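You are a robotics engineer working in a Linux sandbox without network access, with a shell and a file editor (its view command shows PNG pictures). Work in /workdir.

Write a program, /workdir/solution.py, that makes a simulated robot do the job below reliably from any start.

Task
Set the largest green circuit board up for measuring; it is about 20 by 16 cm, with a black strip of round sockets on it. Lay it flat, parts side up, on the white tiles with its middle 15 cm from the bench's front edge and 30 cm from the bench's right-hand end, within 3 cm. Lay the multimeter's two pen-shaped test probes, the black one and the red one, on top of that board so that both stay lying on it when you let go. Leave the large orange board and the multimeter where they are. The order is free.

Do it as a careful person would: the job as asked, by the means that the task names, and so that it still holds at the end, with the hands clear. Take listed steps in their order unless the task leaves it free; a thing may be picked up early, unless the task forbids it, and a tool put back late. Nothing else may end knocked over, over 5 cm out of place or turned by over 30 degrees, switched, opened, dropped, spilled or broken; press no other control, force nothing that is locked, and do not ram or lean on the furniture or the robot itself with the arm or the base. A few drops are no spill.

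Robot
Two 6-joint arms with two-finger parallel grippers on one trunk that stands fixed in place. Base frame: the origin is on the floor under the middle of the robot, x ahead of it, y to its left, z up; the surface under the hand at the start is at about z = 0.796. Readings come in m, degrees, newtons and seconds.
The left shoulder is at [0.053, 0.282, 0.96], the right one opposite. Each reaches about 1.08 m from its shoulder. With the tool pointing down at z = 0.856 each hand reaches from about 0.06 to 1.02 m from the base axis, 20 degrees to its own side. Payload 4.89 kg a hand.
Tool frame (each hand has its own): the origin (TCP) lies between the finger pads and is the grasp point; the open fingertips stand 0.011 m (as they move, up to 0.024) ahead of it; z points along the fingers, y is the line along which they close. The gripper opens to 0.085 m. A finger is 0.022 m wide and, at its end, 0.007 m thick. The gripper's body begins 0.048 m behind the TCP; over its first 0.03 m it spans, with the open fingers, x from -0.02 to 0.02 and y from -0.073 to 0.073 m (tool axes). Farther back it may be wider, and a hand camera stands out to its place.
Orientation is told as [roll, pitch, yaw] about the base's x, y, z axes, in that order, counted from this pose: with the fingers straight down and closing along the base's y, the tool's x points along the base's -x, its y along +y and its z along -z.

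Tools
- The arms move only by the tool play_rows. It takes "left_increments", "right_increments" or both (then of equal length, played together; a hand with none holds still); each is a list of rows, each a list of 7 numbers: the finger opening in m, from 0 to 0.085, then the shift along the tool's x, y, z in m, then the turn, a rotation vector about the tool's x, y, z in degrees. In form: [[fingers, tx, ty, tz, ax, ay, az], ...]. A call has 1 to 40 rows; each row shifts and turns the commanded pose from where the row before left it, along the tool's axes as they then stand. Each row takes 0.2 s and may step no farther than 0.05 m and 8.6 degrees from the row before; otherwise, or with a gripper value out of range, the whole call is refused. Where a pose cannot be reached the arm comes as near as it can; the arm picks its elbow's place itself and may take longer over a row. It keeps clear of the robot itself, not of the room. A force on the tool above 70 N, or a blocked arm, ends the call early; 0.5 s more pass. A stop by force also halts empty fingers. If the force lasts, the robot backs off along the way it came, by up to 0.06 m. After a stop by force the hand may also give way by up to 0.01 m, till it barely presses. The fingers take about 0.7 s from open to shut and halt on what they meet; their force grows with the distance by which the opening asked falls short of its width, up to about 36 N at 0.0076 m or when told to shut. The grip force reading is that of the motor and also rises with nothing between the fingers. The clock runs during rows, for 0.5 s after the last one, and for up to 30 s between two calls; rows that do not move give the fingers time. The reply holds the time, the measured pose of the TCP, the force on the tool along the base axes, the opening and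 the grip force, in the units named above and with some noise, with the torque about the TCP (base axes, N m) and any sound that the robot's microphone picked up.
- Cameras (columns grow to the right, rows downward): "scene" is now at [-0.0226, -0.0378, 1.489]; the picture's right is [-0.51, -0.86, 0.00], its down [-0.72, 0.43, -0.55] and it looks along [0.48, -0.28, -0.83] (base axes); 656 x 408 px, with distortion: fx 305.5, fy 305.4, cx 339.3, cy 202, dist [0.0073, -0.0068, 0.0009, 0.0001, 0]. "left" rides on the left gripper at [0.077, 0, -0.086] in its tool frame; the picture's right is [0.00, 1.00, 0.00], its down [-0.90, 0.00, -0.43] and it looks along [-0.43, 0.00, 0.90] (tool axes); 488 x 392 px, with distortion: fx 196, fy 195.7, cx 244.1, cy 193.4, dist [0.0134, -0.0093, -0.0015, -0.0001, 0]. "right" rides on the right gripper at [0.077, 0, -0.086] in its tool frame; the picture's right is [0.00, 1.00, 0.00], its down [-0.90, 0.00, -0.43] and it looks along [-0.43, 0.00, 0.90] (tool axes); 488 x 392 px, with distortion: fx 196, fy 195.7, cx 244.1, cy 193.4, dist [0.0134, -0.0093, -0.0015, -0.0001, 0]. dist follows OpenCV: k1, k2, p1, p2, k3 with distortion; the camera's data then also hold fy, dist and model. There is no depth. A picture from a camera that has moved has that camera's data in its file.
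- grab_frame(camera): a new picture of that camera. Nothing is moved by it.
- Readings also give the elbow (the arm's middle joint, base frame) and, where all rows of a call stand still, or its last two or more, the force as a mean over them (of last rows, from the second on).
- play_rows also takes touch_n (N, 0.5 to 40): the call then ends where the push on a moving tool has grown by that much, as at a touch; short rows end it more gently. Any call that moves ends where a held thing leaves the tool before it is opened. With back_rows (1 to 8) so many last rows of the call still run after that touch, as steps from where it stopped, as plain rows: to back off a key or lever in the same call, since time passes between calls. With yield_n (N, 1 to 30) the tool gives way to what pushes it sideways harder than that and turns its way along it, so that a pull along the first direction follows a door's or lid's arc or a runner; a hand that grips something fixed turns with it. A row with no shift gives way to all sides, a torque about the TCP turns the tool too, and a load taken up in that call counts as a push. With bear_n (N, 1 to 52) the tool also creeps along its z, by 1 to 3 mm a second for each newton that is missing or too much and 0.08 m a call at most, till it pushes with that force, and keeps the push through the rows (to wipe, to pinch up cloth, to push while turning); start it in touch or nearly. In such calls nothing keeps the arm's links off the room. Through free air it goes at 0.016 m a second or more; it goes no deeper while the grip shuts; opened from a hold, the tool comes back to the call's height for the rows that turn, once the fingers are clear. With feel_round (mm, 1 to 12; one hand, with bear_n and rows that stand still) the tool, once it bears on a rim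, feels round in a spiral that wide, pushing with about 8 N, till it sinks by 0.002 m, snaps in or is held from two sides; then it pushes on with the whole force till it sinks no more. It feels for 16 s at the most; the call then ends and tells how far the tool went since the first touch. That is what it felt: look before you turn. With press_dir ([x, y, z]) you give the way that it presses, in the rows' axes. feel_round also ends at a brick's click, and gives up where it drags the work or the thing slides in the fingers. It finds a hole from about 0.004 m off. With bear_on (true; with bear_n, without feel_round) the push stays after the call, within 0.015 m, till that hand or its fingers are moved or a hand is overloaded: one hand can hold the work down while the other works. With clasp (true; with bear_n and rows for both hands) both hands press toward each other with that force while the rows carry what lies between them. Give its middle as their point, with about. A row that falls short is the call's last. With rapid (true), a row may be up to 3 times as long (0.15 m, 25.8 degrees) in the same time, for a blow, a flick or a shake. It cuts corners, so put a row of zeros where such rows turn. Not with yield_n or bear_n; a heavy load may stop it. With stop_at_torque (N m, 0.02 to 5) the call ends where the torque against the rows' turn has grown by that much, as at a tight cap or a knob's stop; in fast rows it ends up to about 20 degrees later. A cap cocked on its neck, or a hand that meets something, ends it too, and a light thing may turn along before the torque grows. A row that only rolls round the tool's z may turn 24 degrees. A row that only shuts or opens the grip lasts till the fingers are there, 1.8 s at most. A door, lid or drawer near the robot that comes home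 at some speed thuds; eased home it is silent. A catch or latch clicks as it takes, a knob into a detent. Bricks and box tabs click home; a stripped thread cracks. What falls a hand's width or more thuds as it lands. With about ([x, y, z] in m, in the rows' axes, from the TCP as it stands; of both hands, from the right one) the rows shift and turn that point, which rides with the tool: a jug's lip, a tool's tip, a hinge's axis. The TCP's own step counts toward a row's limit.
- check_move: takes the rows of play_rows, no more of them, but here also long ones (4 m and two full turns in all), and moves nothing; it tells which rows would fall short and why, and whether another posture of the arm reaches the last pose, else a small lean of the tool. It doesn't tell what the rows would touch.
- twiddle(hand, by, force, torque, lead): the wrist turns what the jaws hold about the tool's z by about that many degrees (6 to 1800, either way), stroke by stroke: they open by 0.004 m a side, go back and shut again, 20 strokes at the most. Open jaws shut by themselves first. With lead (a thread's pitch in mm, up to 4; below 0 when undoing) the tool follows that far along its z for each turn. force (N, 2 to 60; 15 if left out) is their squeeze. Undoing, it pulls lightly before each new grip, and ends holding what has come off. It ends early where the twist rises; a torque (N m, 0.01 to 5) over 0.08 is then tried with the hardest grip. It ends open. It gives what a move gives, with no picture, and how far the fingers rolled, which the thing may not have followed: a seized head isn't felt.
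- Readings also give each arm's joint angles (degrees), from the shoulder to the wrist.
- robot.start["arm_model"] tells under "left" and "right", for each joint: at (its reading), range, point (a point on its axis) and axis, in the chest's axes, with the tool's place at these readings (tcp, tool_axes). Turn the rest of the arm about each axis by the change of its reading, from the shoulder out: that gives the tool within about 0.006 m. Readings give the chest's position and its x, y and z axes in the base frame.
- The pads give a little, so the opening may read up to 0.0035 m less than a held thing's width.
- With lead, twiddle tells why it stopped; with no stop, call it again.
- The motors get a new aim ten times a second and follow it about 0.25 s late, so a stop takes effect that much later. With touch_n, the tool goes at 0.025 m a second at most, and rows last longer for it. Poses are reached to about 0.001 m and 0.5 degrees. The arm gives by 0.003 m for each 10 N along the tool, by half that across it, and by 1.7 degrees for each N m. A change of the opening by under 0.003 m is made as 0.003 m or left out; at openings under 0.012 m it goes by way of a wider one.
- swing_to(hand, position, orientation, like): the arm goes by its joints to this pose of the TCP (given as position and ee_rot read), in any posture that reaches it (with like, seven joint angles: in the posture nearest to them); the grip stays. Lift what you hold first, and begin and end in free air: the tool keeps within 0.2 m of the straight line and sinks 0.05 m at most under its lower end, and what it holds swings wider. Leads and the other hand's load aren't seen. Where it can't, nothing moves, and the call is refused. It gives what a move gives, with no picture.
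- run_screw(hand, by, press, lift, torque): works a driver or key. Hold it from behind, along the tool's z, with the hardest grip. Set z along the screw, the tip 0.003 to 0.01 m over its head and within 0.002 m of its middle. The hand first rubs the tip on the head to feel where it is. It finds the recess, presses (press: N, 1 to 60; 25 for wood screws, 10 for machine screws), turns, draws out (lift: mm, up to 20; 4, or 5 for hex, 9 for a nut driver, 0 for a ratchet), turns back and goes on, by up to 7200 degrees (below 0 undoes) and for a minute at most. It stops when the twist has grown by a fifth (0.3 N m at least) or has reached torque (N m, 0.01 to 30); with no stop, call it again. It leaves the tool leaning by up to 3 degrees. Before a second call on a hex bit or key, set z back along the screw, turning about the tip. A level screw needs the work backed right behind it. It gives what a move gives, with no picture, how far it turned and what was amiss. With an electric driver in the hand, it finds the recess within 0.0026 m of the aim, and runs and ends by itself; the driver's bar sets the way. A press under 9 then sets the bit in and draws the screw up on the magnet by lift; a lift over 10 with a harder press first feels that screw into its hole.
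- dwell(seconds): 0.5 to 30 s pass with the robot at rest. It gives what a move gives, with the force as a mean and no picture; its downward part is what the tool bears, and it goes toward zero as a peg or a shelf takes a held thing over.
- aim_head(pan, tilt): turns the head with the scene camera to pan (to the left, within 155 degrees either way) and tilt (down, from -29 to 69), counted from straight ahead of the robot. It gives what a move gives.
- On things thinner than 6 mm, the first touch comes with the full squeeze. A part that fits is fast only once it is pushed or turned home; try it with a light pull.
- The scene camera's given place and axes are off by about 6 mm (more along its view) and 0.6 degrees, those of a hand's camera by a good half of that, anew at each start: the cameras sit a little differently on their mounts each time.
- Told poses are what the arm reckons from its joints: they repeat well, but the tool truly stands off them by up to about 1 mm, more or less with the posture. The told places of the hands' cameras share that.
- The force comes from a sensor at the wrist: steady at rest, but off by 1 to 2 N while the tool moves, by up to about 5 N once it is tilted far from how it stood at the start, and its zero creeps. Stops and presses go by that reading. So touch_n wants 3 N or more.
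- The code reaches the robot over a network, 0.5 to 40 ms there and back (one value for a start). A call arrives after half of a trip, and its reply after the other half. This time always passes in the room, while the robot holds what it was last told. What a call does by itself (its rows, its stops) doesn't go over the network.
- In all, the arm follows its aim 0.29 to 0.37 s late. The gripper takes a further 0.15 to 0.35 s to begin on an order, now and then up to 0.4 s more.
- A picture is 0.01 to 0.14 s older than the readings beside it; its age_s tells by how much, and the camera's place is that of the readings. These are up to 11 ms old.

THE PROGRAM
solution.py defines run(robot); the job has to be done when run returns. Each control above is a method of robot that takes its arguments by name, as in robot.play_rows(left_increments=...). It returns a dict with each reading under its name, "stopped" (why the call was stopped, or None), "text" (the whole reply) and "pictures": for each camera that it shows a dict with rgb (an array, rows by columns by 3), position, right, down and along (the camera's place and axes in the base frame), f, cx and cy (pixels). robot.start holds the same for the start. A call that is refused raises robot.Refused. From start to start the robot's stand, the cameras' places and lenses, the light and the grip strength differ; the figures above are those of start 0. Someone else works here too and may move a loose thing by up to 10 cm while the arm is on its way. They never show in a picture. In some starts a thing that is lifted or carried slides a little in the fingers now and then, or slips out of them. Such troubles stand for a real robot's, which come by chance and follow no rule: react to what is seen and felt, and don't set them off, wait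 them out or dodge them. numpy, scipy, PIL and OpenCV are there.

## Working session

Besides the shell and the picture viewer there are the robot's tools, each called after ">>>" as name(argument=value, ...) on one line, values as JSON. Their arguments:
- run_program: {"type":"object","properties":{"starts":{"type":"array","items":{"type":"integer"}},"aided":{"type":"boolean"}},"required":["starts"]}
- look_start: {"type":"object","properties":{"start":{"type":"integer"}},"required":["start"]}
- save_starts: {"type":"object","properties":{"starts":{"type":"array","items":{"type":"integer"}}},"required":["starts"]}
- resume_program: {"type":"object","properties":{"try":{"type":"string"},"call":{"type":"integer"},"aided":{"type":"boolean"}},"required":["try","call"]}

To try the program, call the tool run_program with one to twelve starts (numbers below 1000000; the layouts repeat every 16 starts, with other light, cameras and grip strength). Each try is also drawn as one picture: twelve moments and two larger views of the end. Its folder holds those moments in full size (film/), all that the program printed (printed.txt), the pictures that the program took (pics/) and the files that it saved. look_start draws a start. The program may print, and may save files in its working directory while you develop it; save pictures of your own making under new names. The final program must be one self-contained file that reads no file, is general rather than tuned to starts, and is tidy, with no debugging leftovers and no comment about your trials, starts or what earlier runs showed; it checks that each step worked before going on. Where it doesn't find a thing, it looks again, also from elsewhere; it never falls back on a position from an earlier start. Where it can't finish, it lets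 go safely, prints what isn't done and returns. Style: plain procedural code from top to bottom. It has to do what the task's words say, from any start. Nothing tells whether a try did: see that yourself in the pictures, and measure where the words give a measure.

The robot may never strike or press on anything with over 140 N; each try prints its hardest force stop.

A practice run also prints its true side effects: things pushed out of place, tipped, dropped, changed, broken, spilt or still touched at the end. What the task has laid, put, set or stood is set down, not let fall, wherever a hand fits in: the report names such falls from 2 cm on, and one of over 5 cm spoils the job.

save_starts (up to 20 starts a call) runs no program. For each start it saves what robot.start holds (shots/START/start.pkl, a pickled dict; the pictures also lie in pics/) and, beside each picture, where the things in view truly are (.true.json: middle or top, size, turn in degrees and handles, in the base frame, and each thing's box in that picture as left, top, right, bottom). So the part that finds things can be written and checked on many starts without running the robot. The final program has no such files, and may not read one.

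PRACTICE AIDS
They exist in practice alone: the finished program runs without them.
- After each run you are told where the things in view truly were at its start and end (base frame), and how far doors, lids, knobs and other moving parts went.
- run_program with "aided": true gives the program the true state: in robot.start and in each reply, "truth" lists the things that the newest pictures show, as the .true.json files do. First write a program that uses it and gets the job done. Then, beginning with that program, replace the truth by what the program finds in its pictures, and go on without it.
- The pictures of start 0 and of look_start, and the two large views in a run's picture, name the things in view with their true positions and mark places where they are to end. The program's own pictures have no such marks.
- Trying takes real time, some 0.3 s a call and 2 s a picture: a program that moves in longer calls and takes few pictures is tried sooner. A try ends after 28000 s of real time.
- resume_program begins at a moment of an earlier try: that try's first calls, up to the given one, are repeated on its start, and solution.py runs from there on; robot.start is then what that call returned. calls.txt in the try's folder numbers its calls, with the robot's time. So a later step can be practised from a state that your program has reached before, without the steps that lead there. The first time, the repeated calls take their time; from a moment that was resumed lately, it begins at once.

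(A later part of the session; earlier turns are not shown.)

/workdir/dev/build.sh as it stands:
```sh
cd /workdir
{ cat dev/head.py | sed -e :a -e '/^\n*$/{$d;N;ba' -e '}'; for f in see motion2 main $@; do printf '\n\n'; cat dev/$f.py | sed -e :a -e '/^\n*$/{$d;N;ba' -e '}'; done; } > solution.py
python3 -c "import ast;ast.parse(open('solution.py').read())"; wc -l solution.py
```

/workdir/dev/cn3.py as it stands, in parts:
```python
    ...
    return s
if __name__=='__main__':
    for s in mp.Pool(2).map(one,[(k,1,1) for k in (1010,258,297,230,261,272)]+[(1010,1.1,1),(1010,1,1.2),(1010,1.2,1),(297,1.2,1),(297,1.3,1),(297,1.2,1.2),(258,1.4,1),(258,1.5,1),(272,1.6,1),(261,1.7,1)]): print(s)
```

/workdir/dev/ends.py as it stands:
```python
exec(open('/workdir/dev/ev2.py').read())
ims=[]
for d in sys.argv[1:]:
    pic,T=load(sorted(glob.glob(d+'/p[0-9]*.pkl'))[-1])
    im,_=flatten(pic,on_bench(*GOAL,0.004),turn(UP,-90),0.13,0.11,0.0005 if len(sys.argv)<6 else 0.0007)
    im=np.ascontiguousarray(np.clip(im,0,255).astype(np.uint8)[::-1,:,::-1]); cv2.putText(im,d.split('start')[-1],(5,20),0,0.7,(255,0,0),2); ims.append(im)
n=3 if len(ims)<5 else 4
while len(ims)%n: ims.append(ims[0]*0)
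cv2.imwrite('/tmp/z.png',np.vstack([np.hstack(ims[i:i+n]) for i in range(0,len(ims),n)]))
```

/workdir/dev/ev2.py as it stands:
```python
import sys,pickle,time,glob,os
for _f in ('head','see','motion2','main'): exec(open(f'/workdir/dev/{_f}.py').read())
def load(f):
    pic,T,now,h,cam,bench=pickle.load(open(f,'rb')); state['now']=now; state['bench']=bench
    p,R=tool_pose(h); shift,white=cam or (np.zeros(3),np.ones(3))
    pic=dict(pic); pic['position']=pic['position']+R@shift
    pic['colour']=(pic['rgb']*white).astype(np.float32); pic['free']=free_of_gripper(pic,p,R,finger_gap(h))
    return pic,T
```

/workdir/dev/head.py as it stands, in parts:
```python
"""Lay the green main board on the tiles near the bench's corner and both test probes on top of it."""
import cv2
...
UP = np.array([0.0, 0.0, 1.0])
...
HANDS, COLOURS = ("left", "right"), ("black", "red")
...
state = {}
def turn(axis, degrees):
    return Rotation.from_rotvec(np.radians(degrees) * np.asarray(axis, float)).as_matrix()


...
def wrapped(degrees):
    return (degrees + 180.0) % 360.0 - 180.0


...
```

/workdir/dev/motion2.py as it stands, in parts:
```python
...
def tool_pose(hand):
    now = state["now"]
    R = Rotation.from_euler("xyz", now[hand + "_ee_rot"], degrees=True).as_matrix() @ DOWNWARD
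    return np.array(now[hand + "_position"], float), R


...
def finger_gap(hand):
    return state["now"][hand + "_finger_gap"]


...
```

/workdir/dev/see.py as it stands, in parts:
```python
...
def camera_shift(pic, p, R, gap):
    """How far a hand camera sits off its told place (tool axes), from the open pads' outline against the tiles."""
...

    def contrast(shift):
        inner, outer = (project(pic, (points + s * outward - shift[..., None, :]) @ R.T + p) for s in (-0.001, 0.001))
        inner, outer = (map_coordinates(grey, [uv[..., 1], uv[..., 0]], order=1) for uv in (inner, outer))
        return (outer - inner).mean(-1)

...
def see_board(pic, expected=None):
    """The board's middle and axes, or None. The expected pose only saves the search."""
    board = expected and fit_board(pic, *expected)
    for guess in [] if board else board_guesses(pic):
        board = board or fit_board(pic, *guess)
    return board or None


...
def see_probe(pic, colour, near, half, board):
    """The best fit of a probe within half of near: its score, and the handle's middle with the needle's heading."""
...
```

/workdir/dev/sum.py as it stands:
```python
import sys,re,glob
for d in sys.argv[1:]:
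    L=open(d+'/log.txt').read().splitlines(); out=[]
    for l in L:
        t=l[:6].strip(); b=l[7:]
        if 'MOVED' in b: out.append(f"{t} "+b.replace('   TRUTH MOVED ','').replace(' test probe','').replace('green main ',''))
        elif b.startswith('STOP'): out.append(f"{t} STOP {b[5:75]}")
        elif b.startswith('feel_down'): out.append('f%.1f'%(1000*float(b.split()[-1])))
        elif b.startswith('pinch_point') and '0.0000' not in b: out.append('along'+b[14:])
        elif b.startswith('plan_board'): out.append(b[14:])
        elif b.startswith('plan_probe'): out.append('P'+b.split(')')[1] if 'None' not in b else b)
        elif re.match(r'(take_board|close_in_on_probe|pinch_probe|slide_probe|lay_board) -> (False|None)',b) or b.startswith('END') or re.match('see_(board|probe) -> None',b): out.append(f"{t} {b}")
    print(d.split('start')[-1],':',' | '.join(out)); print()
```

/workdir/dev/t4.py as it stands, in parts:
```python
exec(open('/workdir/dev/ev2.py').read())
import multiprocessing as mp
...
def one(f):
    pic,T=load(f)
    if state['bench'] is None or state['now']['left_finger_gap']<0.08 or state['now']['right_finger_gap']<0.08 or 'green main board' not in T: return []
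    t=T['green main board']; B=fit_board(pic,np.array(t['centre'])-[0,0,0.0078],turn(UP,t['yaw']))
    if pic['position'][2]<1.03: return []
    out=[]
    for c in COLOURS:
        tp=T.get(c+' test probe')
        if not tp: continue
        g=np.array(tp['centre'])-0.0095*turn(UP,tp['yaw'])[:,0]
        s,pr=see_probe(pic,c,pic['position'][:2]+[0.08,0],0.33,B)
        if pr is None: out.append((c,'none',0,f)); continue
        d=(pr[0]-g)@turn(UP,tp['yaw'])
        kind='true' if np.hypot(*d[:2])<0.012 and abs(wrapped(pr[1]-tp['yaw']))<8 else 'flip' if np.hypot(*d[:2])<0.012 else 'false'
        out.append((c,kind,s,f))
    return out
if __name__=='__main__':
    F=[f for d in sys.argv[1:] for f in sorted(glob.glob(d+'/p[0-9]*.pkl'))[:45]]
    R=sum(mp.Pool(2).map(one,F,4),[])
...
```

```bash
cd /workdir; sh dev/build.sh wrap; cat > dev/t5.py <<'E'
exec(open('/workdir/dev/ev2.py').read())
import multiprocessing as mp
cv2.setNumThreads(1)
def one(a):
    f,gain,gam=a
    pic,T=load(f); now=state['now']
    if state['bench'] is None or 'green main board' not in T or pic['position'][1]<-0.3: return []
    raw=np.clip(255*gain*(pic['rgb']/255.)**gam,0,255); pic['rgb']=raw.astype(np.uint8); pic['colour']=raw.astype(np.float32)
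    t=T['green main board']; B0=(np.array(t['centre'])-[0,0,0.0078],turn(UP,t['yaw'])); out=[]
    high=pic['position'][2]>1.03 and now['left_finger_gap']>0.08
    n=int(f[-6:-4])
    if n==4:
        s,c=camera_shift(pic,*tool_pose('left'),finger_gap('left')); ref=pickle.load(open(f.replace('p04','p05'),'rb'))[4][0]
        return [('shift',np.linalg.norm(s-ref)*1000,f),('contrast',c,f)]
    if high or now['left_finger_gap']>0.07:
        B=see_board(pic,None if high else B0); out.append(('board high' if high else 'board near',np.linalg.norm(B[0]-B0[0])*1000 if B else 999,f))
    else: B=B0
    for c in COLOURS:
        tp=T.get(c+' test probe')
        if not tp: continue
        g=np.array(tp['centre'])-0.0095*turn(UP,tp['yaw'])[:,0]
        if high: s,pr=see_probe(pic,c,pic['position'][:2]+[0.08,0],0.33,B)
        elif now['left_finger_gap']<0.03 and np.linalg.norm(tool_pose('left')[0][:2]-g[:2])<0.015: s,pr=see_probe(pic,c,g,0.12,B)
        else: continue
        ok=pr is not None and np.linalg.norm((pr[0]-g)[:2])<0.012 and abs(wrapped(pr[1]-tp['yaw']))<8
        out.append((c+(' high' if high else ' near'),s if ok else -s,f))
    return out
if __name__=='__main__':
  for gain,gam in ((1.3,0.85),(1.55,0.85),(0.6,1.15)):
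    F=[(f,gain,gam) for d in sys.argv[1:] for f in sorted(glob.glob(d+'/p[0-9]*.pkl'))[3:]]
    R=sum(mp.Pool(2).map(one,F,4),[]); print(gain,gam)
    for kind in sorted({r[0] for r in R}):
        v=sorted((r[1],r[2][9:]) for r in R if r[0]==kind)
        print('  ',kind,len(v),np.round(np.percentile([x[0] for x in v],[0,10,50,90,100]),2),v[0][1],v[-1][1])
E
time python3 dev/t5.py runs/009_start103 runs/009_start104 runs/009_start105 runs/009_start108
```

```text
966 solution.py
1.3 0.85
   black high 16 [0.92 0.93 0.96 0.97 0.98] start108/p20.pkl start108/p05.pkl
   black near 8 [0.91 0.91 0.92 0.95 0.95] start103/p16.pkl start104/p15.pkl
   board high 16 [0.98 1.09 1.61 3.26 5.14] start103/p05.pkl start108/p05.pkl
   board near 32 [1.11 1.35 1.75 2.41 2.64] start104/p11.pkl start108/p06.pkl
   contrast 4 [0.32 0.33 0.36 0.38 0.39] start103/p04.pkl start104/p04.pkl
   red high 16 [0.94 0.95 0.97 1.02 1.03] start108/p14.pkl start104/p20.pkl
   red near 8 [0.96 0.96 0.97 0.97 0.97] start103/p19.pkl start108/p18.pkl
   shift 4 [0.04 0.05 0.1  0.37 0.49] start105/p04.pkl start108/p04.pkl
1.55 0.85
   black high 16 [0.92 0.93 0.96 0.97 0.97] start108/p20.pkl start108/p05.pkl
   black near 8 [0.91 0.91 0.93 0.95 0.96] start103/p16.pkl start108/p15.pkl
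   board high 16 [0.96 1.09 1.61 3.26 5.09] start103/p05.pkl start108/p05.pkl
   board near 32 [1.13 1.37 1.77 2.42 2.65] start104/p11.pkl start103/p08.pkl
   contrast 4 [0.27 0.28 0.3  0.33 0.34] start103/p04.pkl start104/p04.pkl
   red high 16 [0.92 0.94 0.97 1.01 1.03] start108/p14.pkl start104/p20.pkl
   red near 8 [0.95 0.96 0.96 0.97 0.97] start103/p19.pkl start108/p18.pkl
   shift 4 [0.08 0.11 0.17 0.42 0.53] start104/p04.pkl start103/p04.pkl
0.6 1.15
   black high 16 [0.92 0.93 0.96 0.97 0.98] start108/p20.pkl start108/p05.pkl
   black near 8 [0.9  0.9  0.92 0.94 0.95] start108/p16.pkl start104/p15.pkl
   board high 16 [1.03 1.12 1.62 3.3  5.22] start104/p17.pkl start108/p05.pkl
   board near 32 [1.1  1.34 1.74 2.41 2.65] start104/p11.pkl start108/p06.pkl
   contrast 4 [0.4  0.41 0.46 0.48 0.48] start103/p04.pkl start108/p04.pkl
   red high 16 [0.95 0.96 0.98 1.03 1.03] start108/p14.pkl start108/p20.pkl
   red near 8 [0.96 0.96 0.97 0.97 0.97] start103/p19.pkl start108/p18.pkl
   shift 4 [0.01 0.01 0.02 0.04 0.04] start103/p04.pkl start104/p04.pkl
real	2m6.406s
user	3m44.425s
sys	0m4.979s
```

>>> run_program(starts=[258,267,261,290,14,272], aided=true)

```text
start 258: the program ran to its end; ended at 159 s after 94 calls; force stops 0; side effects: none; picture: runs/022_start258/film.png
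truly, at the start (base frame, m): green main board middle [0.95, 0.03, 0.834], turned -93.0 degrees; tiled bench top [0.838, 0.355, 0.796], turned -90.0 degrees; black test probe middle [0.683, 0.101, 0.802], turned 91.0 degrees; red test probe middle [0.719, 0.086, 0.802], turned 87.0 degrees; black test lead middle [0.688, -0.208, 0.799]; blue test lead middle [0.715, -0.213, 0.799]; multimeter range dial middle [0.813, -0.303, 0.838], turned to 0.0 degrees (shut -120.0, open 80.0); multimeter zero knob middle [0.837, -0.346, 0.838], turned to -60.0 degrees (shut -90.0, open 90.0); green multimeter middle [0.851, -0.32, 0.819], turned -96.0 degrees; solder spool middle [0.921, -0.146, 0.822], turned -65.0 degrees; desoldering pump plunger middle [0.939, -0.261, 0.817], slid to -0.0 (shut 0.0, open 0.085); black and yellow screwdriver middle [1.008, -0.193, 0.811], turned -3.0 degrees; red long-nose pliers middle [1.017, -0.213, 0.805], turned -14.0 degrees; red long-nose pliers handle middle [1.013, -0.176, 0.805], turned to 18.0 degrees (shut 0.0, open 18.0); blue nippers middle [1.037, -0.258, 0.827], turned -113.0 degrees; orange plastic pick middle [1.019, -0.335, 0.801], turned -114.0 degrees
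truly, at the end (base frame, m): green main board middle [0.556, -0.093, 0.805], turned -90.0 degrees; black test probe middle [0.567, -0.049, 0.805], turned 123.0 degrees; red test probe middle [0.572, -0.17, 0.805], turned -179.0 degrees; soldering iron cord middle [0.723, 0.552, 0.805]; phone middle [0.578, -0.838, 0.849], turned -31.0 degrees; black test lead middle [0.683, -0.263, 0.8]; blue rag middle [0.779, 0.53, 0.81], its own corners [[0.81, 0.592, 0.797], [0.895, 0.474, 0.817], [0.792, 0.505, 0.834], [0.676, 0.636, 0.8]], 27% lying open; blue test lead middle [0.702, -0.25, 0.8]; multimeter zero knob middle [0.837, -0.346, 0.838], turned to -60.0 degrees (shut -90.0, open 90.0); multimeter range dial middle [0.813, -0.303, 0.838], turned to 0.0 degrees (shut -120.0, open 80.0)
truly, parts that move: multimeter range dial turns from -120 (shut) to 80 (open) degrees: 0 at the start, 0 to 0 on the way, 0 at the end; multimeter zero knob turns from -90 (shut) to 90 (open) degrees: -60 at the start, -60 to -60 on the way, -60 at the end; desoldering pump plunger slides from 0 (shut) to 85 (open) mm: -0 at the start, -0 to -0 on the way, -0 at the end; red long-nose pliers handle turns from 0 (shut) to 18 (open) degrees: 18 at the start, 18 to 18 on the way, 18 at the end; round remote key slides from 0 (shut) to 1 (open) mm: -0 at the start, -0 to -0 on the way, -0 at the end; blue remote key slides from 0 (shut) to 1 (open) mm: -0 at the start, -0 to -0 on the way, -0 at the end; yellow remote key slides from 0 (shut) to 1 (open) mm: -0 at the start, -0 to -0 on the way, -0 at the end; green remote key slides from 0 (shut) to 1 (open) mm: -0 at the start, -0 to -0 on the way, -0 at the end
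The board lies at its place with both probes on it.

start 267: the program ran to its end; ended at 153 s after 94 calls; force stops 0; side effects: none; picture: runs/022_start267/film.png
truly, at the start (base frame, m): green main board middle [0.95, 0.03, 0.834], turned -93.0 degrees; tiled bench top [0.838, 0.355, 0.796], turned -90.0 degrees; black test probe middle [0.683, 0.101, 0.802], turned 91.0 degrees; red test probe middle [0.719, 0.086, 0.802], turned 87.0 degrees; black test lead middle [0.688, -0.208, 0.799]; blue test lead middle [0.715, -0.213, 0.799]; multimeter range dial middle [0.813, -0.303, 0.838], turned to 0.0 degrees (shut -120.0, open 80.0); multimeter zero knob middle [0.837, -0.346, 0.838], turned to -60.0 degrees (shut -90.0, open 90.0); green multimeter middle [0.851, -0.32, 0.819], turned -96.0 degrees; solder spool middle [0.921, -0.146, 0.822], turned -65.0 degrees
truly, at the end (base frame, m): green main board middle [0.547, -0.086, 0.805], turned -90.0 degrees; black test probe middle [0.558, -0.04, 0.806], turned 110.0 degrees; red test probe middle [0.596, -0.057, 0.805], turned 97.0 degrees; soldering iron cord middle [0.723, 0.552, 0.805]; phone middle [0.578, -0.838, 0.849], turned -31.0 degrees; blue rag middle [0.779, 0.53, 0.81], its own corners [[0.81, 0.592, 0.797], [0.895, 0.474, 0.817], [0.792, 0.505, 0.834], [0.676, 0.636, 0.8]], 27% lying open; black test lead middle [0.68, -0.257, 0.8]; blue test lead middle [0.703, -0.266, 0.799]; multimeter zero knob middle [0.837, -0.346, 0.838], turned to -60.0 degrees (shut -90.0, open 90.0); multimeter range dial middle [0.813, -0.303, 0.838], turned to 0.0 degrees (shut -120.0, open 80.0)
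truly, parts that move: multimeter range dial turns from -120 (shut) to 80 (open) degrees: 0 at the start, 0 to 0 on the way, 0 at the end; multimeter zero knob turns from -90 (shut) to 90 (open) degrees: -60 at the start, -60 to -60 on the way, -60 at the end; round remote key slides from 0 (shut) to 1 (open) mm: -0 at the start, -0 to -0 on the way, -0 at the end; red long-nose pliers handle turns from 0 (shut) to 18 (open) degrees: 18 at the start, 18 to 18 on the way, 18 at the end; blue remote key slides from 0 (shut) to 1 (open) mm: -0 at the start, -0 to -0 on the way, -0 at the end; yellow remote key slides from 0 (shut) to 1 (open) mm: -0 at the start, -0 to -0 on the way, -0 at the end; green remote key slides from 0 (shut) to 1 (open) mm: -0 at the start, -0 to -0 on the way, -0 at the end; red remote key slides from 0 (shut) to 1 (open) mm: -0 at the start, -0 to -0 on the way, -0 at the end
The board lies at its place with both probes on it.

start 261: the program ran to its end; ended at 152 s after 94 calls; force stops 0; side effects: none; picture: runs/022_start261/film.png
truly, at the start (base frame, m): green main board middle [0.95, 0.03, 0.834], turned -93.0 degrees; tiled bench top [0.838, 0.355, 0.796], turned -90.0 degrees; black test probe middle [0.683, 0.101, 0.802], turned 91.0 degrees; red test probe middle [0.719, 0.086, 0.802], turned 87.0 degrees; black test lead middle [0.688, -0.208, 0.799]; blue test lead middle [0.715, -0.213, 0.799]; multimeter range dial middle [0.813, -0.303, 0.838], turned to 0.0 degrees (shut -120.0, open 80.0); multimeter zero knob middle [0.837, -0.346, 0.838], turned to -60.0 degrees (shut -90.0, open 90.0); green multimeter middle [0.851, -0.32, 0.819], turned -96.0 degrees; solder spool middle [0.921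, -0.146, 0.822], turned -65.0 degrees; desoldering pump plunger middle [0.939, -0.261, 0.817], slid to -0.0 (shut 0.0, open 0.085); cream power strip middle [0.859, 0.403, 0.813], turned -147.0 degrees; soldering iron cord middle [0.723, 0.552, 0.805]; blue rag middle [0.779, 0.53, 0.81], its own corners [[0.81, 0.592, 0.797], [0.895, 0.474, 0.817], [0.792, 0.505, 0.834], [0.676, 0.636, 0.8]], 27% lying open; soldering iron plug middle [0.912, 0.433, 0.823], turned -147.0 degrees; black and yellow screwdriver middle [1.008, -0.193, 0.811], turned -3.0 degrees
truly, at the end (base frame, m): green main board middle [0.554, -0.086, 0.805], turned -90.0 degrees; tiled bench top [0.838, 0.355, 0.796], turned -90.0 degrees; black test probe middle [0.564, -0.041, 0.805], turned 112.0 degrees; red test probe middle [0.605, -0.058, 0.805], turned 97.0 degrees; soldering iron cord middle [0.723, 0.552, 0.805]; phone middle [0.578, -0.838, 0.849], turned -31.0 degrees; blue rag middle [0.779, 0.53, 0.81], its own corners [[0.81, 0.592, 0.797], [0.895, 0.474, 0.817], [0.792, 0.505, 0.834], [0.676, 0.636, 0.8]], 27% lying open; black test lead middle [0.681, -0.259, 0.801]; blue test lead middle [0.703, -0.268, 0.799]; multimeter zero knob middle [0.837, -0.346, 0.838], turned to -60.0 degrees (shut -90.0, open 90.0); multimeter range dial middle [0.813, -0.303, 0.838], turned to 0.0 degrees (shut -120.0, open 80.0)
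truly, parts that move: multimeter range dial turns from -120 (shut) to 80 (open) degrees: 0 at the start, 0 to 0 on the way, 0 at the end; multimeter zero knob turns from -90 (shut) to 90 (open) degrees: -60 at the start, -60 to -60 on the way, -60 at the end; desoldering pump plunger slides from 0 (shut) to 85 (open) mm: -0 at the start, -0 to -0 on the way, -0 at the end; round remote key slides from 0 (shut) to 1 (open) mm: -0 at the start, -0 to -0 on the way, -0 at the end; red long-nose pliers handle turns from 0 (shut) to 18 (open) degrees: 18 at the start, 18 to 18 on the way, 18 at the end; blue remote key slides from 0 (shut) to 1 (open) mm: -0 at the start, -0 to -0 on the way, -0 at the end; yellow remote key slides from 0 (shut) to 1 (open) mm: -0 at the start, -0 to -0 on the way, -0 at the end; green remote key slides from 0 (shut) to 1 (open) mm: -0 at the start, -0 to -0 on the way, -0 at the end
The board lies at its place with both probes on it.

start 290: the program ran to its end; ended at 150 s after 94 calls; force stops 0; side effects: none; picture: runs/022_start290/film.png
truly, at the start (base frame, m): green main board middle [0.95, 0.03, 0.834], turned -93.0 degrees; tiled bench top [0.838, 0.355, 0.796], turned -90.0 degrees; black test probe middle [0.683, 0.101, 0.802], turned 91.0 degrees; red test probe middle [0.719, 0.086, 0.802], turned 87.0 degrees; black test lead middle [0.688, -0.208, 0.799]; blue test lead middle [0.715, -0.213, 0.799]; multimeter range dial middle [0.813, -0.303, 0.838], turned to 0.0 degrees (shut -120.0, open 80.0); multimeter zero knob middle [0.837, -0.346, 0.838], turned to -60.0 degrees (shut -90.0, open 90.0); green multimeter middle [0.851, -0.32, 0.819], turned -96.0 degrees; cream power strip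 middle [0.859, 0.403, 0.813], turned -147.0 degrees; blue rag middle [0.779, 0.53, 0.81], its own corners [[0.81, 0.592, 0.797], [0.895, 0.474, 0.817], [0.792, 0.505, 0.834], [0.676, 0.636, 0.8]], 27% lying open; desoldering pump plunger middle [0.939, -0.261, 0.817], slid to -0.0 (shut 0.0, open 0.085); solder spool middle [0.921, -0.146, 0.822], turned -65.0 degrees; soldering iron cord middle [0.723, 0.552, 0.805]; soldering iron plug middle [0.912, 0.433, 0.823], turned -147.0 degrees
truly, at the end (base frame, m): green main board middle [0.552, -0.082, 0.805], turned -90.0 degrees; tiled bench top [0.838, 0.355, 0.796], turned -90.0 degrees; black test probe middle [0.563, -0.037, 0.806], turned 110.0 degrees; red test probe middle [0.6, -0.054, 0.805], turned 97.0 degrees; soldering iron cord middle [0.723, 0.552, 0.805]; phone middle [0.578, -0.838, 0.849], turned -31.0 degrees; blue rag middle [0.779, 0.53, 0.81], its own corners [[0.81, 0.592, 0.797], [0.895, 0.474, 0.817], [0.792, 0.505, 0.834], [0.676, 0.636, 0.8]], 27% lying open; black test lead middle [0.682, -0.257, 0.799]; blue test lead middle [0.705, -0.266, 0.799]; multimeter zero knob middle [0.837, -0.346, 0.838], turned to -60.0 degrees (shut -90.0, open 90.0); multimeter range dial middle [0.813, -0.303, 0.838], turned to 0.0 degrees (shut -120.0, open 80.0)
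truly, parts that move: multimeter range dial turns from -120 (shut) to 80 (open) degrees: 0 at the start, 0 to 0 on the way, 0 at the end; multimeter zero knob turns from -90 (shut) to 90 (open) degrees: -60 at the start, -60 to -60 on the way, -60 at the end; desoldering pump plunger slides from 0 (shut) to 85 (open) mm: -0 at the start, -0 to -0 on the way, -0 at the end; round remote key slides from 0 (shut) to 1 (open) mm: -0 at the start, -0 to -0 on the way, -0 at the end; red long-nose pliers handle turns from 0 (shut) to 18 (open) degrees: 18 at the start, 18 to 18 on the way, 18 at the end; blue remote key slides from 0 (shut) to 1 (open) mm: -0 at the start, -0 to -0 on the way, -0 at the end; yellow remote key slides from 0 (shut) to 1 (open) mm: -0 at the start, -0 to -0 on the way, -0 at the end; green remote key slides from 0 (shut) to 1 (open) mm: -0 at the start, -0 to -0 on the way, -0 at the end
The board lies at its place with both probes on it.

start 14: the program ran to its end; ended at 154 s after 94 calls; force stops 0; side effects: none; picture: runs/022_start14/film.png
truly, at the start (base frame, m): green main board middle [0.95, 0.03, 0.834], turned -93.0 degrees; tiled bench top [0.838, 0.355, 0.796], turned -90.0 degrees; black test probe middle [0.683, 0.101, 0.802], turned 91.0 degrees; red test probe middle [0.719, 0.086, 0.802], turned 87.0 degrees; black test lead middle [0.688, -0.208, 0.799]; blue test lead middle [0.715, -0.213, 0.799]; multimeter range dial middle [0.813, -0.303, 0.838], turned to 0.0 degrees (shut -120.0, open 80.0); multimeter zero knob middle [0.837, -0.346, 0.838], turned to -60.0 degrees (shut -90.0, open 90.0); green multimeter middle [0.851, -0.32, 0.819], turned -96.0 degrees; solder spool middle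 [0.921, -0.146, 0.822], turned -65.0 degrees; desoldering pump plunger middle [0.939, -0.261, 0.817], slid to -0.0 (shut 0.0, open 0.085); black and yellow screwdriver middle [1.008, -0.193, 0.811], turned -3.0 degrees
truly, at the end (base frame, m): green main board middle [0.553, -0.086, 0.805], turned -90.0 degrees; tiled bench top [0.838, 0.355, 0.796], turned -90.0 degrees; black test probe middle [0.562, -0.04, 0.805], turned 112.0 degrees; red test probe middle [0.602, -0.058, 0.805], turned 99.0 degrees; soldering iron cord middle [0.723, 0.552, 0.805]; phone middle [0.578, -0.838, 0.849], turned -31.0 degrees; blue rag middle [0.779, 0.53, 0.81], its own corners [[0.81, 0.592, 0.797], [0.895, 0.474, 0.817], [0.792, 0.505, 0.834], [0.676, 0.636, 0.8]], 27% lying open; black test lead middle [0.68, -0.26, 0.8]; blue test lead middle [0.704, -0.266, 0.799]; multimeter zero knob middle [0.837, -0.346, 0.838], turned to -60.0 degrees (shut -90.0, open 90.0); multimeter range dial middle [0.813, -0.303, 0.838], turned to 0.0 degrees (shut -120.0, open 80.0)
truly, parts that move: multimeter range dial turns from -120 (shut) to 80 (open) degrees: 0 at the start, 0 to 0 on the way, 0 at the end; multimeter zero knob turns from -90 (shut) to 90 (open) degrees: -60 at the start, -60 to -60 on the way, -60 at the end; desoldering pump plunger slides from 0 (shut) to 85 (open) mm: -0 at the start, -0 to -0 on the way, -0 at the end; round remote key slides from 0 (shut) to 1 (open) mm: -0 at the start, -0 to -0 on the way, -0 at the end; red long-nose pliers handle turns from 0 (shut) to 18 (open) degrees: 18 at the start, 18 to 18 on the way, 18 at the end; blue remote key slides from 0 (shut) to 1 (open) mm: -0 at the start, -0 to -0 on the way, -0 at the end; yellow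 remote key slides from 0 (shut) to 1 (open) mm: -0 at the start, -0 to -0 on the way, -0 at the end; green remote key slides from 0 (shut) to 1 (open) mm: -0 at the start, -0 to -0 on the way, -0 at the end
The board lies at its place with both probes on it.

start 272: the program ran to its end; ended at 157 s after 94 calls; force stops 0; side effects: none; picture: runs/022_start272/film.png
truly, at the start (base frame, m): green main board middle [0.95, -0.02, 0.834], turned -93.0 degrees; tiled bench top [0.838, 0.305, 0.796], turned -90.0 degrees; black test probe middle [0.683, 0.051, 0.802], turned 91.0 degrees; red test probe middle [0.719, 0.036, 0.802], turned 87.0 degrees; black test lead middle [0.688, -0.258, 0.799]; blue test lead middle [0.715, -0.263, 0.799]; multimeter range dial middle [0.813, -0.353, 0.838], turned to 0.0 degrees (shut -120.0, open 80.0); multimeter zero knob middle [0.837, -0.396, 0.838], turned to -60.0 degrees (shut -90.0, open 90.0); green multimeter middle [0.851, -0.37, 0.819], turned -96.0 degrees; solder spool middle [0.921, -0.196, 0.822], turned -65.0 degrees; desoldering pump plunger middle [0.939, -0.311, 0.817], slid to -0.0 (shut 0.0, open 0.085); cream power strip middle [0.859, 0.353, 0.813], turned -147.0 degrees; soldering iron cord middle [0.723, 0.502, 0.805]
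truly, at the end (base frame, m): green main board middle [0.551, -0.137, 0.805], turned -90.0 degrees; black test probe middle [0.562, -0.092, 0.805], turned 125.0 degrees; red test probe middle [0.569, -0.214, 0.805], turned -179.0 degrees; soldering iron cord middle [0.723, 0.502, 0.805]; black test lead middle [0.684, -0.307, 0.8]; blue test lead middle [0.709, -0.314, 0.799]; blue rag middle [0.779, 0.48, 0.81], its own corners [[0.81, 0.542, 0.797], [0.895, 0.424, 0.817], [0.792, 0.455, 0.834], [0.676, 0.586, 0.8]], 27% lying open; multimeter range dial middle [0.813, -0.353, 0.838], turned to 0.0 degrees (shut -120.0, open 80.0); multimeter zero knob middle [0.837, -0.396, 0.838], turned to -60.0 degrees (shut -90.0, open 90.0); phone middle [0.578, -0.888, 0.849], turned -31.0 degrees; green multimeter middle [0.851, -0.37, 0.819], turned -96.0 degrees
truly, parts that move: multimeter range dial turns from -120 (shut) to 80 (open) degrees: 0 at the start, 0 to 0 on the way, 0 at the end; multimeter zero knob turns from -90 (shut) to 90 (open) degrees: -60 at the start, -60 to -60 on the way, -60 at the end; desoldering pump plunger slides from 0 (shut) to 85 (open) mm: -0 at the start, -0 to -0 on the way, -0 at the end; round remote key slides from 0 (shut) to 1 (open) mm: -0 at the start, -0 to -0 on the way, -0 at the end; red long-nose pliers handle turns from 0 (shut) to 18 (open) degrees: 18 at the start, 18 to 18 on the way, 18 at the end; blue remote key slides from 0 (shut) to 1 (open) mm: -0 at the start, -0 to -0 on the way, -0 at the end; yellow remote key slides from 0 (shut) to 1 (open) mm: -0 at the start, -0 to -0 on the way, -0 at the end; green remote key slides from 0 (shut) to 1 (open) mm: -0 at the start, -0 to -0 on the way, -0 at the end
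The board lies at its place with both probes on it.
```

```bash
cd /workdir; python3 dev/sum.py runs/022_*; python3 dev/ends.py runs/022_*; grep -v "fits\|see_probe\|see_board" runs/022_start258/log.txt | awk '$1>75' | cut -c1-200
```

```text
14 : (left,90,30) | f1.2 | f-0.5 | 77.2 board [0.553, -0.086, 0.805] yaw -90.0 tilt 0 | P,left,0,0 | f0.5 | f1.8 | 112.1 black [0.562, -0.04, 0.805] yaw 113.0 tilt 2 | P,left,0,0 | f0.3 | f2.4 | 146.6 red [0.602, -0.058, 0.805] yaw 99.0 tilt 12 | 154.4 END [] tries {'black': 1, 'red': 1}

258 : (left,90,30) | f1.0 | f0.0 | 76.5 board [0.556, -0.093, 0.805] yaw -90.0 tilt 0 | P,left,0,0 | f0.6 | f1.6 | 111.2 black [0.567, -0.049, 0.805] yaw 123.0 tilt 18 | P,left,0,0 | f0.6 | f1.2 | 150.9 red [0.572, -0.17, 0.805] yaw -179.0 tilt 18 | 158.5 END [] tries {'black': 1, 'red': 1}

261 : (left,90,30) | f1.2 | f1.2 | 76.3 board [0.554, -0.086, 0.805] yaw -90.0 tilt 0 | P,left,0,0 | f0.4 | f1.4 | 110.6 black [0.564, -0.041, 0.805] yaw 113.0 tilt 2 | P,left,0,0 | f0.4 | f1.3 | 144.3 red [0.605, -0.058, 0.805] yaw 97.0 tilt 2 | 152.0 END [] tries {'black': 1, 'red': 1}

267 : (left,90,30) | f0.7 | f1.5 | 77.2 board [0.547, -0.086, 0.805] yaw -90.0 tilt 0 | P,left,0,0 | f1.4 | f1.3 | 111.3 black [0.556, -0.041, 0.806] yaw 112.0 tilt 5 | P,left,0,0 | f1.0 | f1.3 | 145.2 red [0.596, -0.057, 0.805] yaw 97.0 tilt 2 | 152.9 END [] tries {'black': 1, 'red': 1}

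272 : (left,90,30) | f1.7 | f-1.7 | 75.9 board [0.551, -0.137, 0.805] yaw -90.0 tilt 0 | P,left,0,0 | f-0.7 | f2.0 | 110.2 black [0.562, -0.092, 0.805] yaw 125.0 tilt 36 | P,left,0,0 | f-0.7 | f2.3 | 149.2 red [0.569, -0.214, 0.805] yaw -179.0 tilt 18 | 156.8 END [] tries {'black': 1, 'red': 1}

290 : (left,90,30) | f0.3 | f0.7 | 75.0 board [0.552, -0.082, 0.805] yaw -90.0 tilt 0 | P,left,0,0 | f0.7 | f1.0 | 108.8 black [0.562, -0.038, 0.805] yaw 113.0 tilt 6 | P,left,0,0 | f0.5 | f0.4 | 142.5 red [0.6, -0.054, 0.805] yaw 97.0 tilt 11 | 150.1 END [] tries {'black': 1, 'red': 1}

  76.5    TRUTH MOVED green main board [0.556, -0.093, 0.805] yaw -90.0 tilt 0
  76.5 pic p14 left at [ 0.4953 -0.0621  0.9362] gap 0.0851
  76.5 survey -> (([ 0.5567 -0.0931  0.7968],yaw-89.8/t0.3),{black:([0.6854 0.0928 0.8015],88.8740),red:([0.7211 0.0785 0.8015],84.6644)})
  76.5 pinch_point -> 0.0000
  76.5 pinch_point -> 0.0000
  76.5 plan_probe -> (([ 0.5685 -0.055   0.8024],113.2024),left,0,0)
  82.8 pic p15 left at [0.6854 0.0933 0.8947] gap 0.0189
  85.5 pic p16 left at [0.6833 0.0936 0.8502] gap 0.0189
  85.5 close_in_on_probe -> ([0.6837 0.0939 0.8015],90.3416)
  85.5 pinch_point -> 0.0000
  91.7 feel_down -> 0.0006
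  94.2 set_fingers -> 0.0089
  94.2 pinch_probe -> True
 102.6 feel_down -> 0.0016
 103.8 set_fingers -> 0.0163
 111.2    TRUTH MOVED black test probe [0.567, -0.049, 0.805] yaw 123.0 tilt 18
 111.2 pic p17 left at [ 0.4964 -0.0628  0.9362] gap 0.0851
 111.2 survey -> (([ 0.5568 -0.093   0.797 ],yaw-89.8/t0.3),{black:([ 0.574  -0.0558  0.8035],123.2013),red:([0.7213 0.0787 0.8015],84.6279)})
 111.2 pinch_point -> 0.0000
 111.2 plan_probe -> (([ 0.581  -0.1679  0.8025],180.2011),left,0,0)
 117.9 pic p18 left at [0.7213 0.0783 0.8948] gap 0.0192
 120.4 pic p19 left at [0.7185 0.0775 0.8497] gap 0.0192
 120.4 close_in_on_probe -> ([0.7185 0.078  0.8015],86.7376)
 120.4 pinch_point -> 0.0000
 126.0 feel_down -> 0.0006
 128.3 set_fingers -> 0.0089
 128.3 pinch_probe -> True
 139.7 feel_down -> 0.0012
 140.9 set_fingers -> 0.0163
 150.9    TRUTH MOVED red test probe [0.572, -0.17, 0.805] yaw -179.0 tilt 18
 150.9 pic p20 left at [ 0.4944 -0.0631  0.936 ] gap 0.0851
 150.9 survey -> (([ 0.5569 -0.093   0.7968],yaw-89.8/t0.5),{black:([ 0.5743 -0.0558  0.8033],123.2687),red:([ 0.5845 -0.1692  0.8033],182.2754)})
 158.5 END [] tries {'black': 1, 'red': 1}
```

View /tmp/z.png

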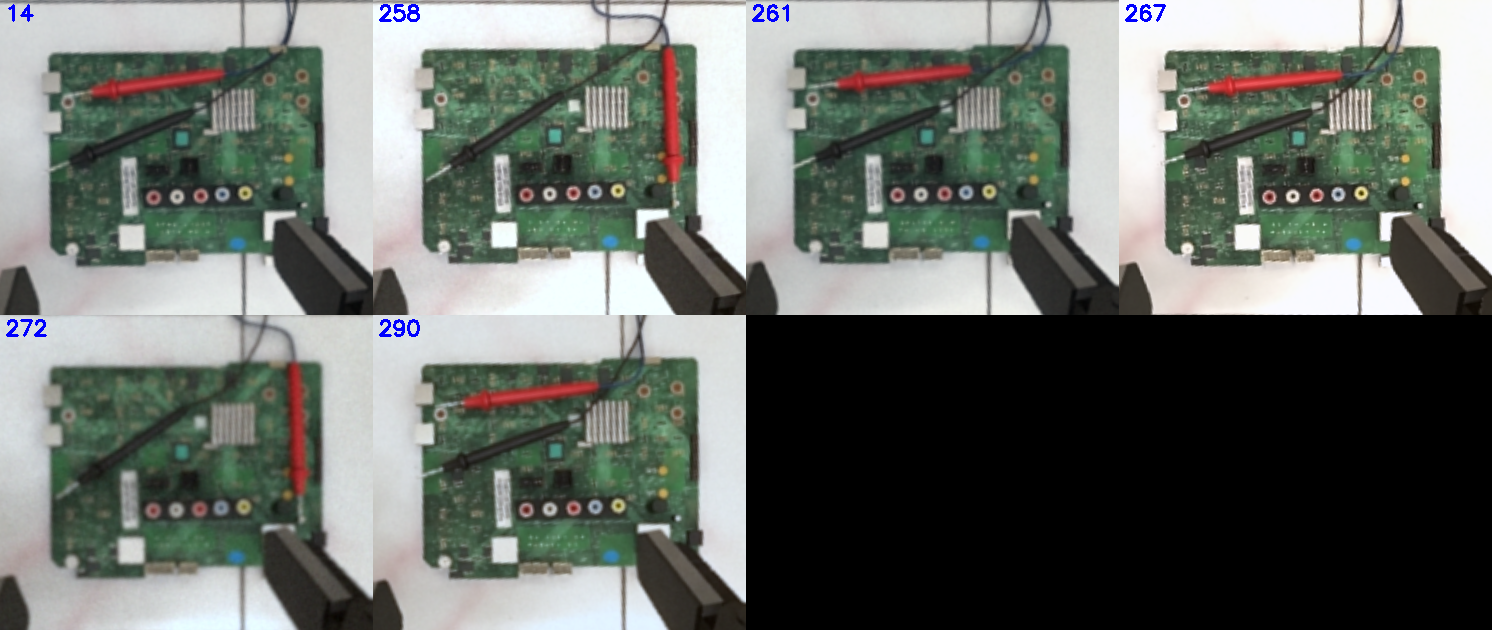

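```bash
cd /workdir; python3 - <<'E'
import glob,cv2,numpy as np
F=sorted(glob.glob('runs/014_start1011/pics/*_left.png'))[2:]
ims=[]
for f in F:
    i=cv2.resize(cv2.imread(f),None,fx=0.5,fy=0.5,interpolation=cv2.INTER_AREA); cv2.putText(i,f[-12:-9],(5,190),0,0.6,(0,255,255),2); ims.append(i)
while len(ims)%7: ims.append(ims[0]*0)
cv2.imwrite('/tmp/z.png',np.vstack([np.hstack(ims[i:i+7]) for i in range(0,len(ims),7)]))
E
```

```text
(no output)
```

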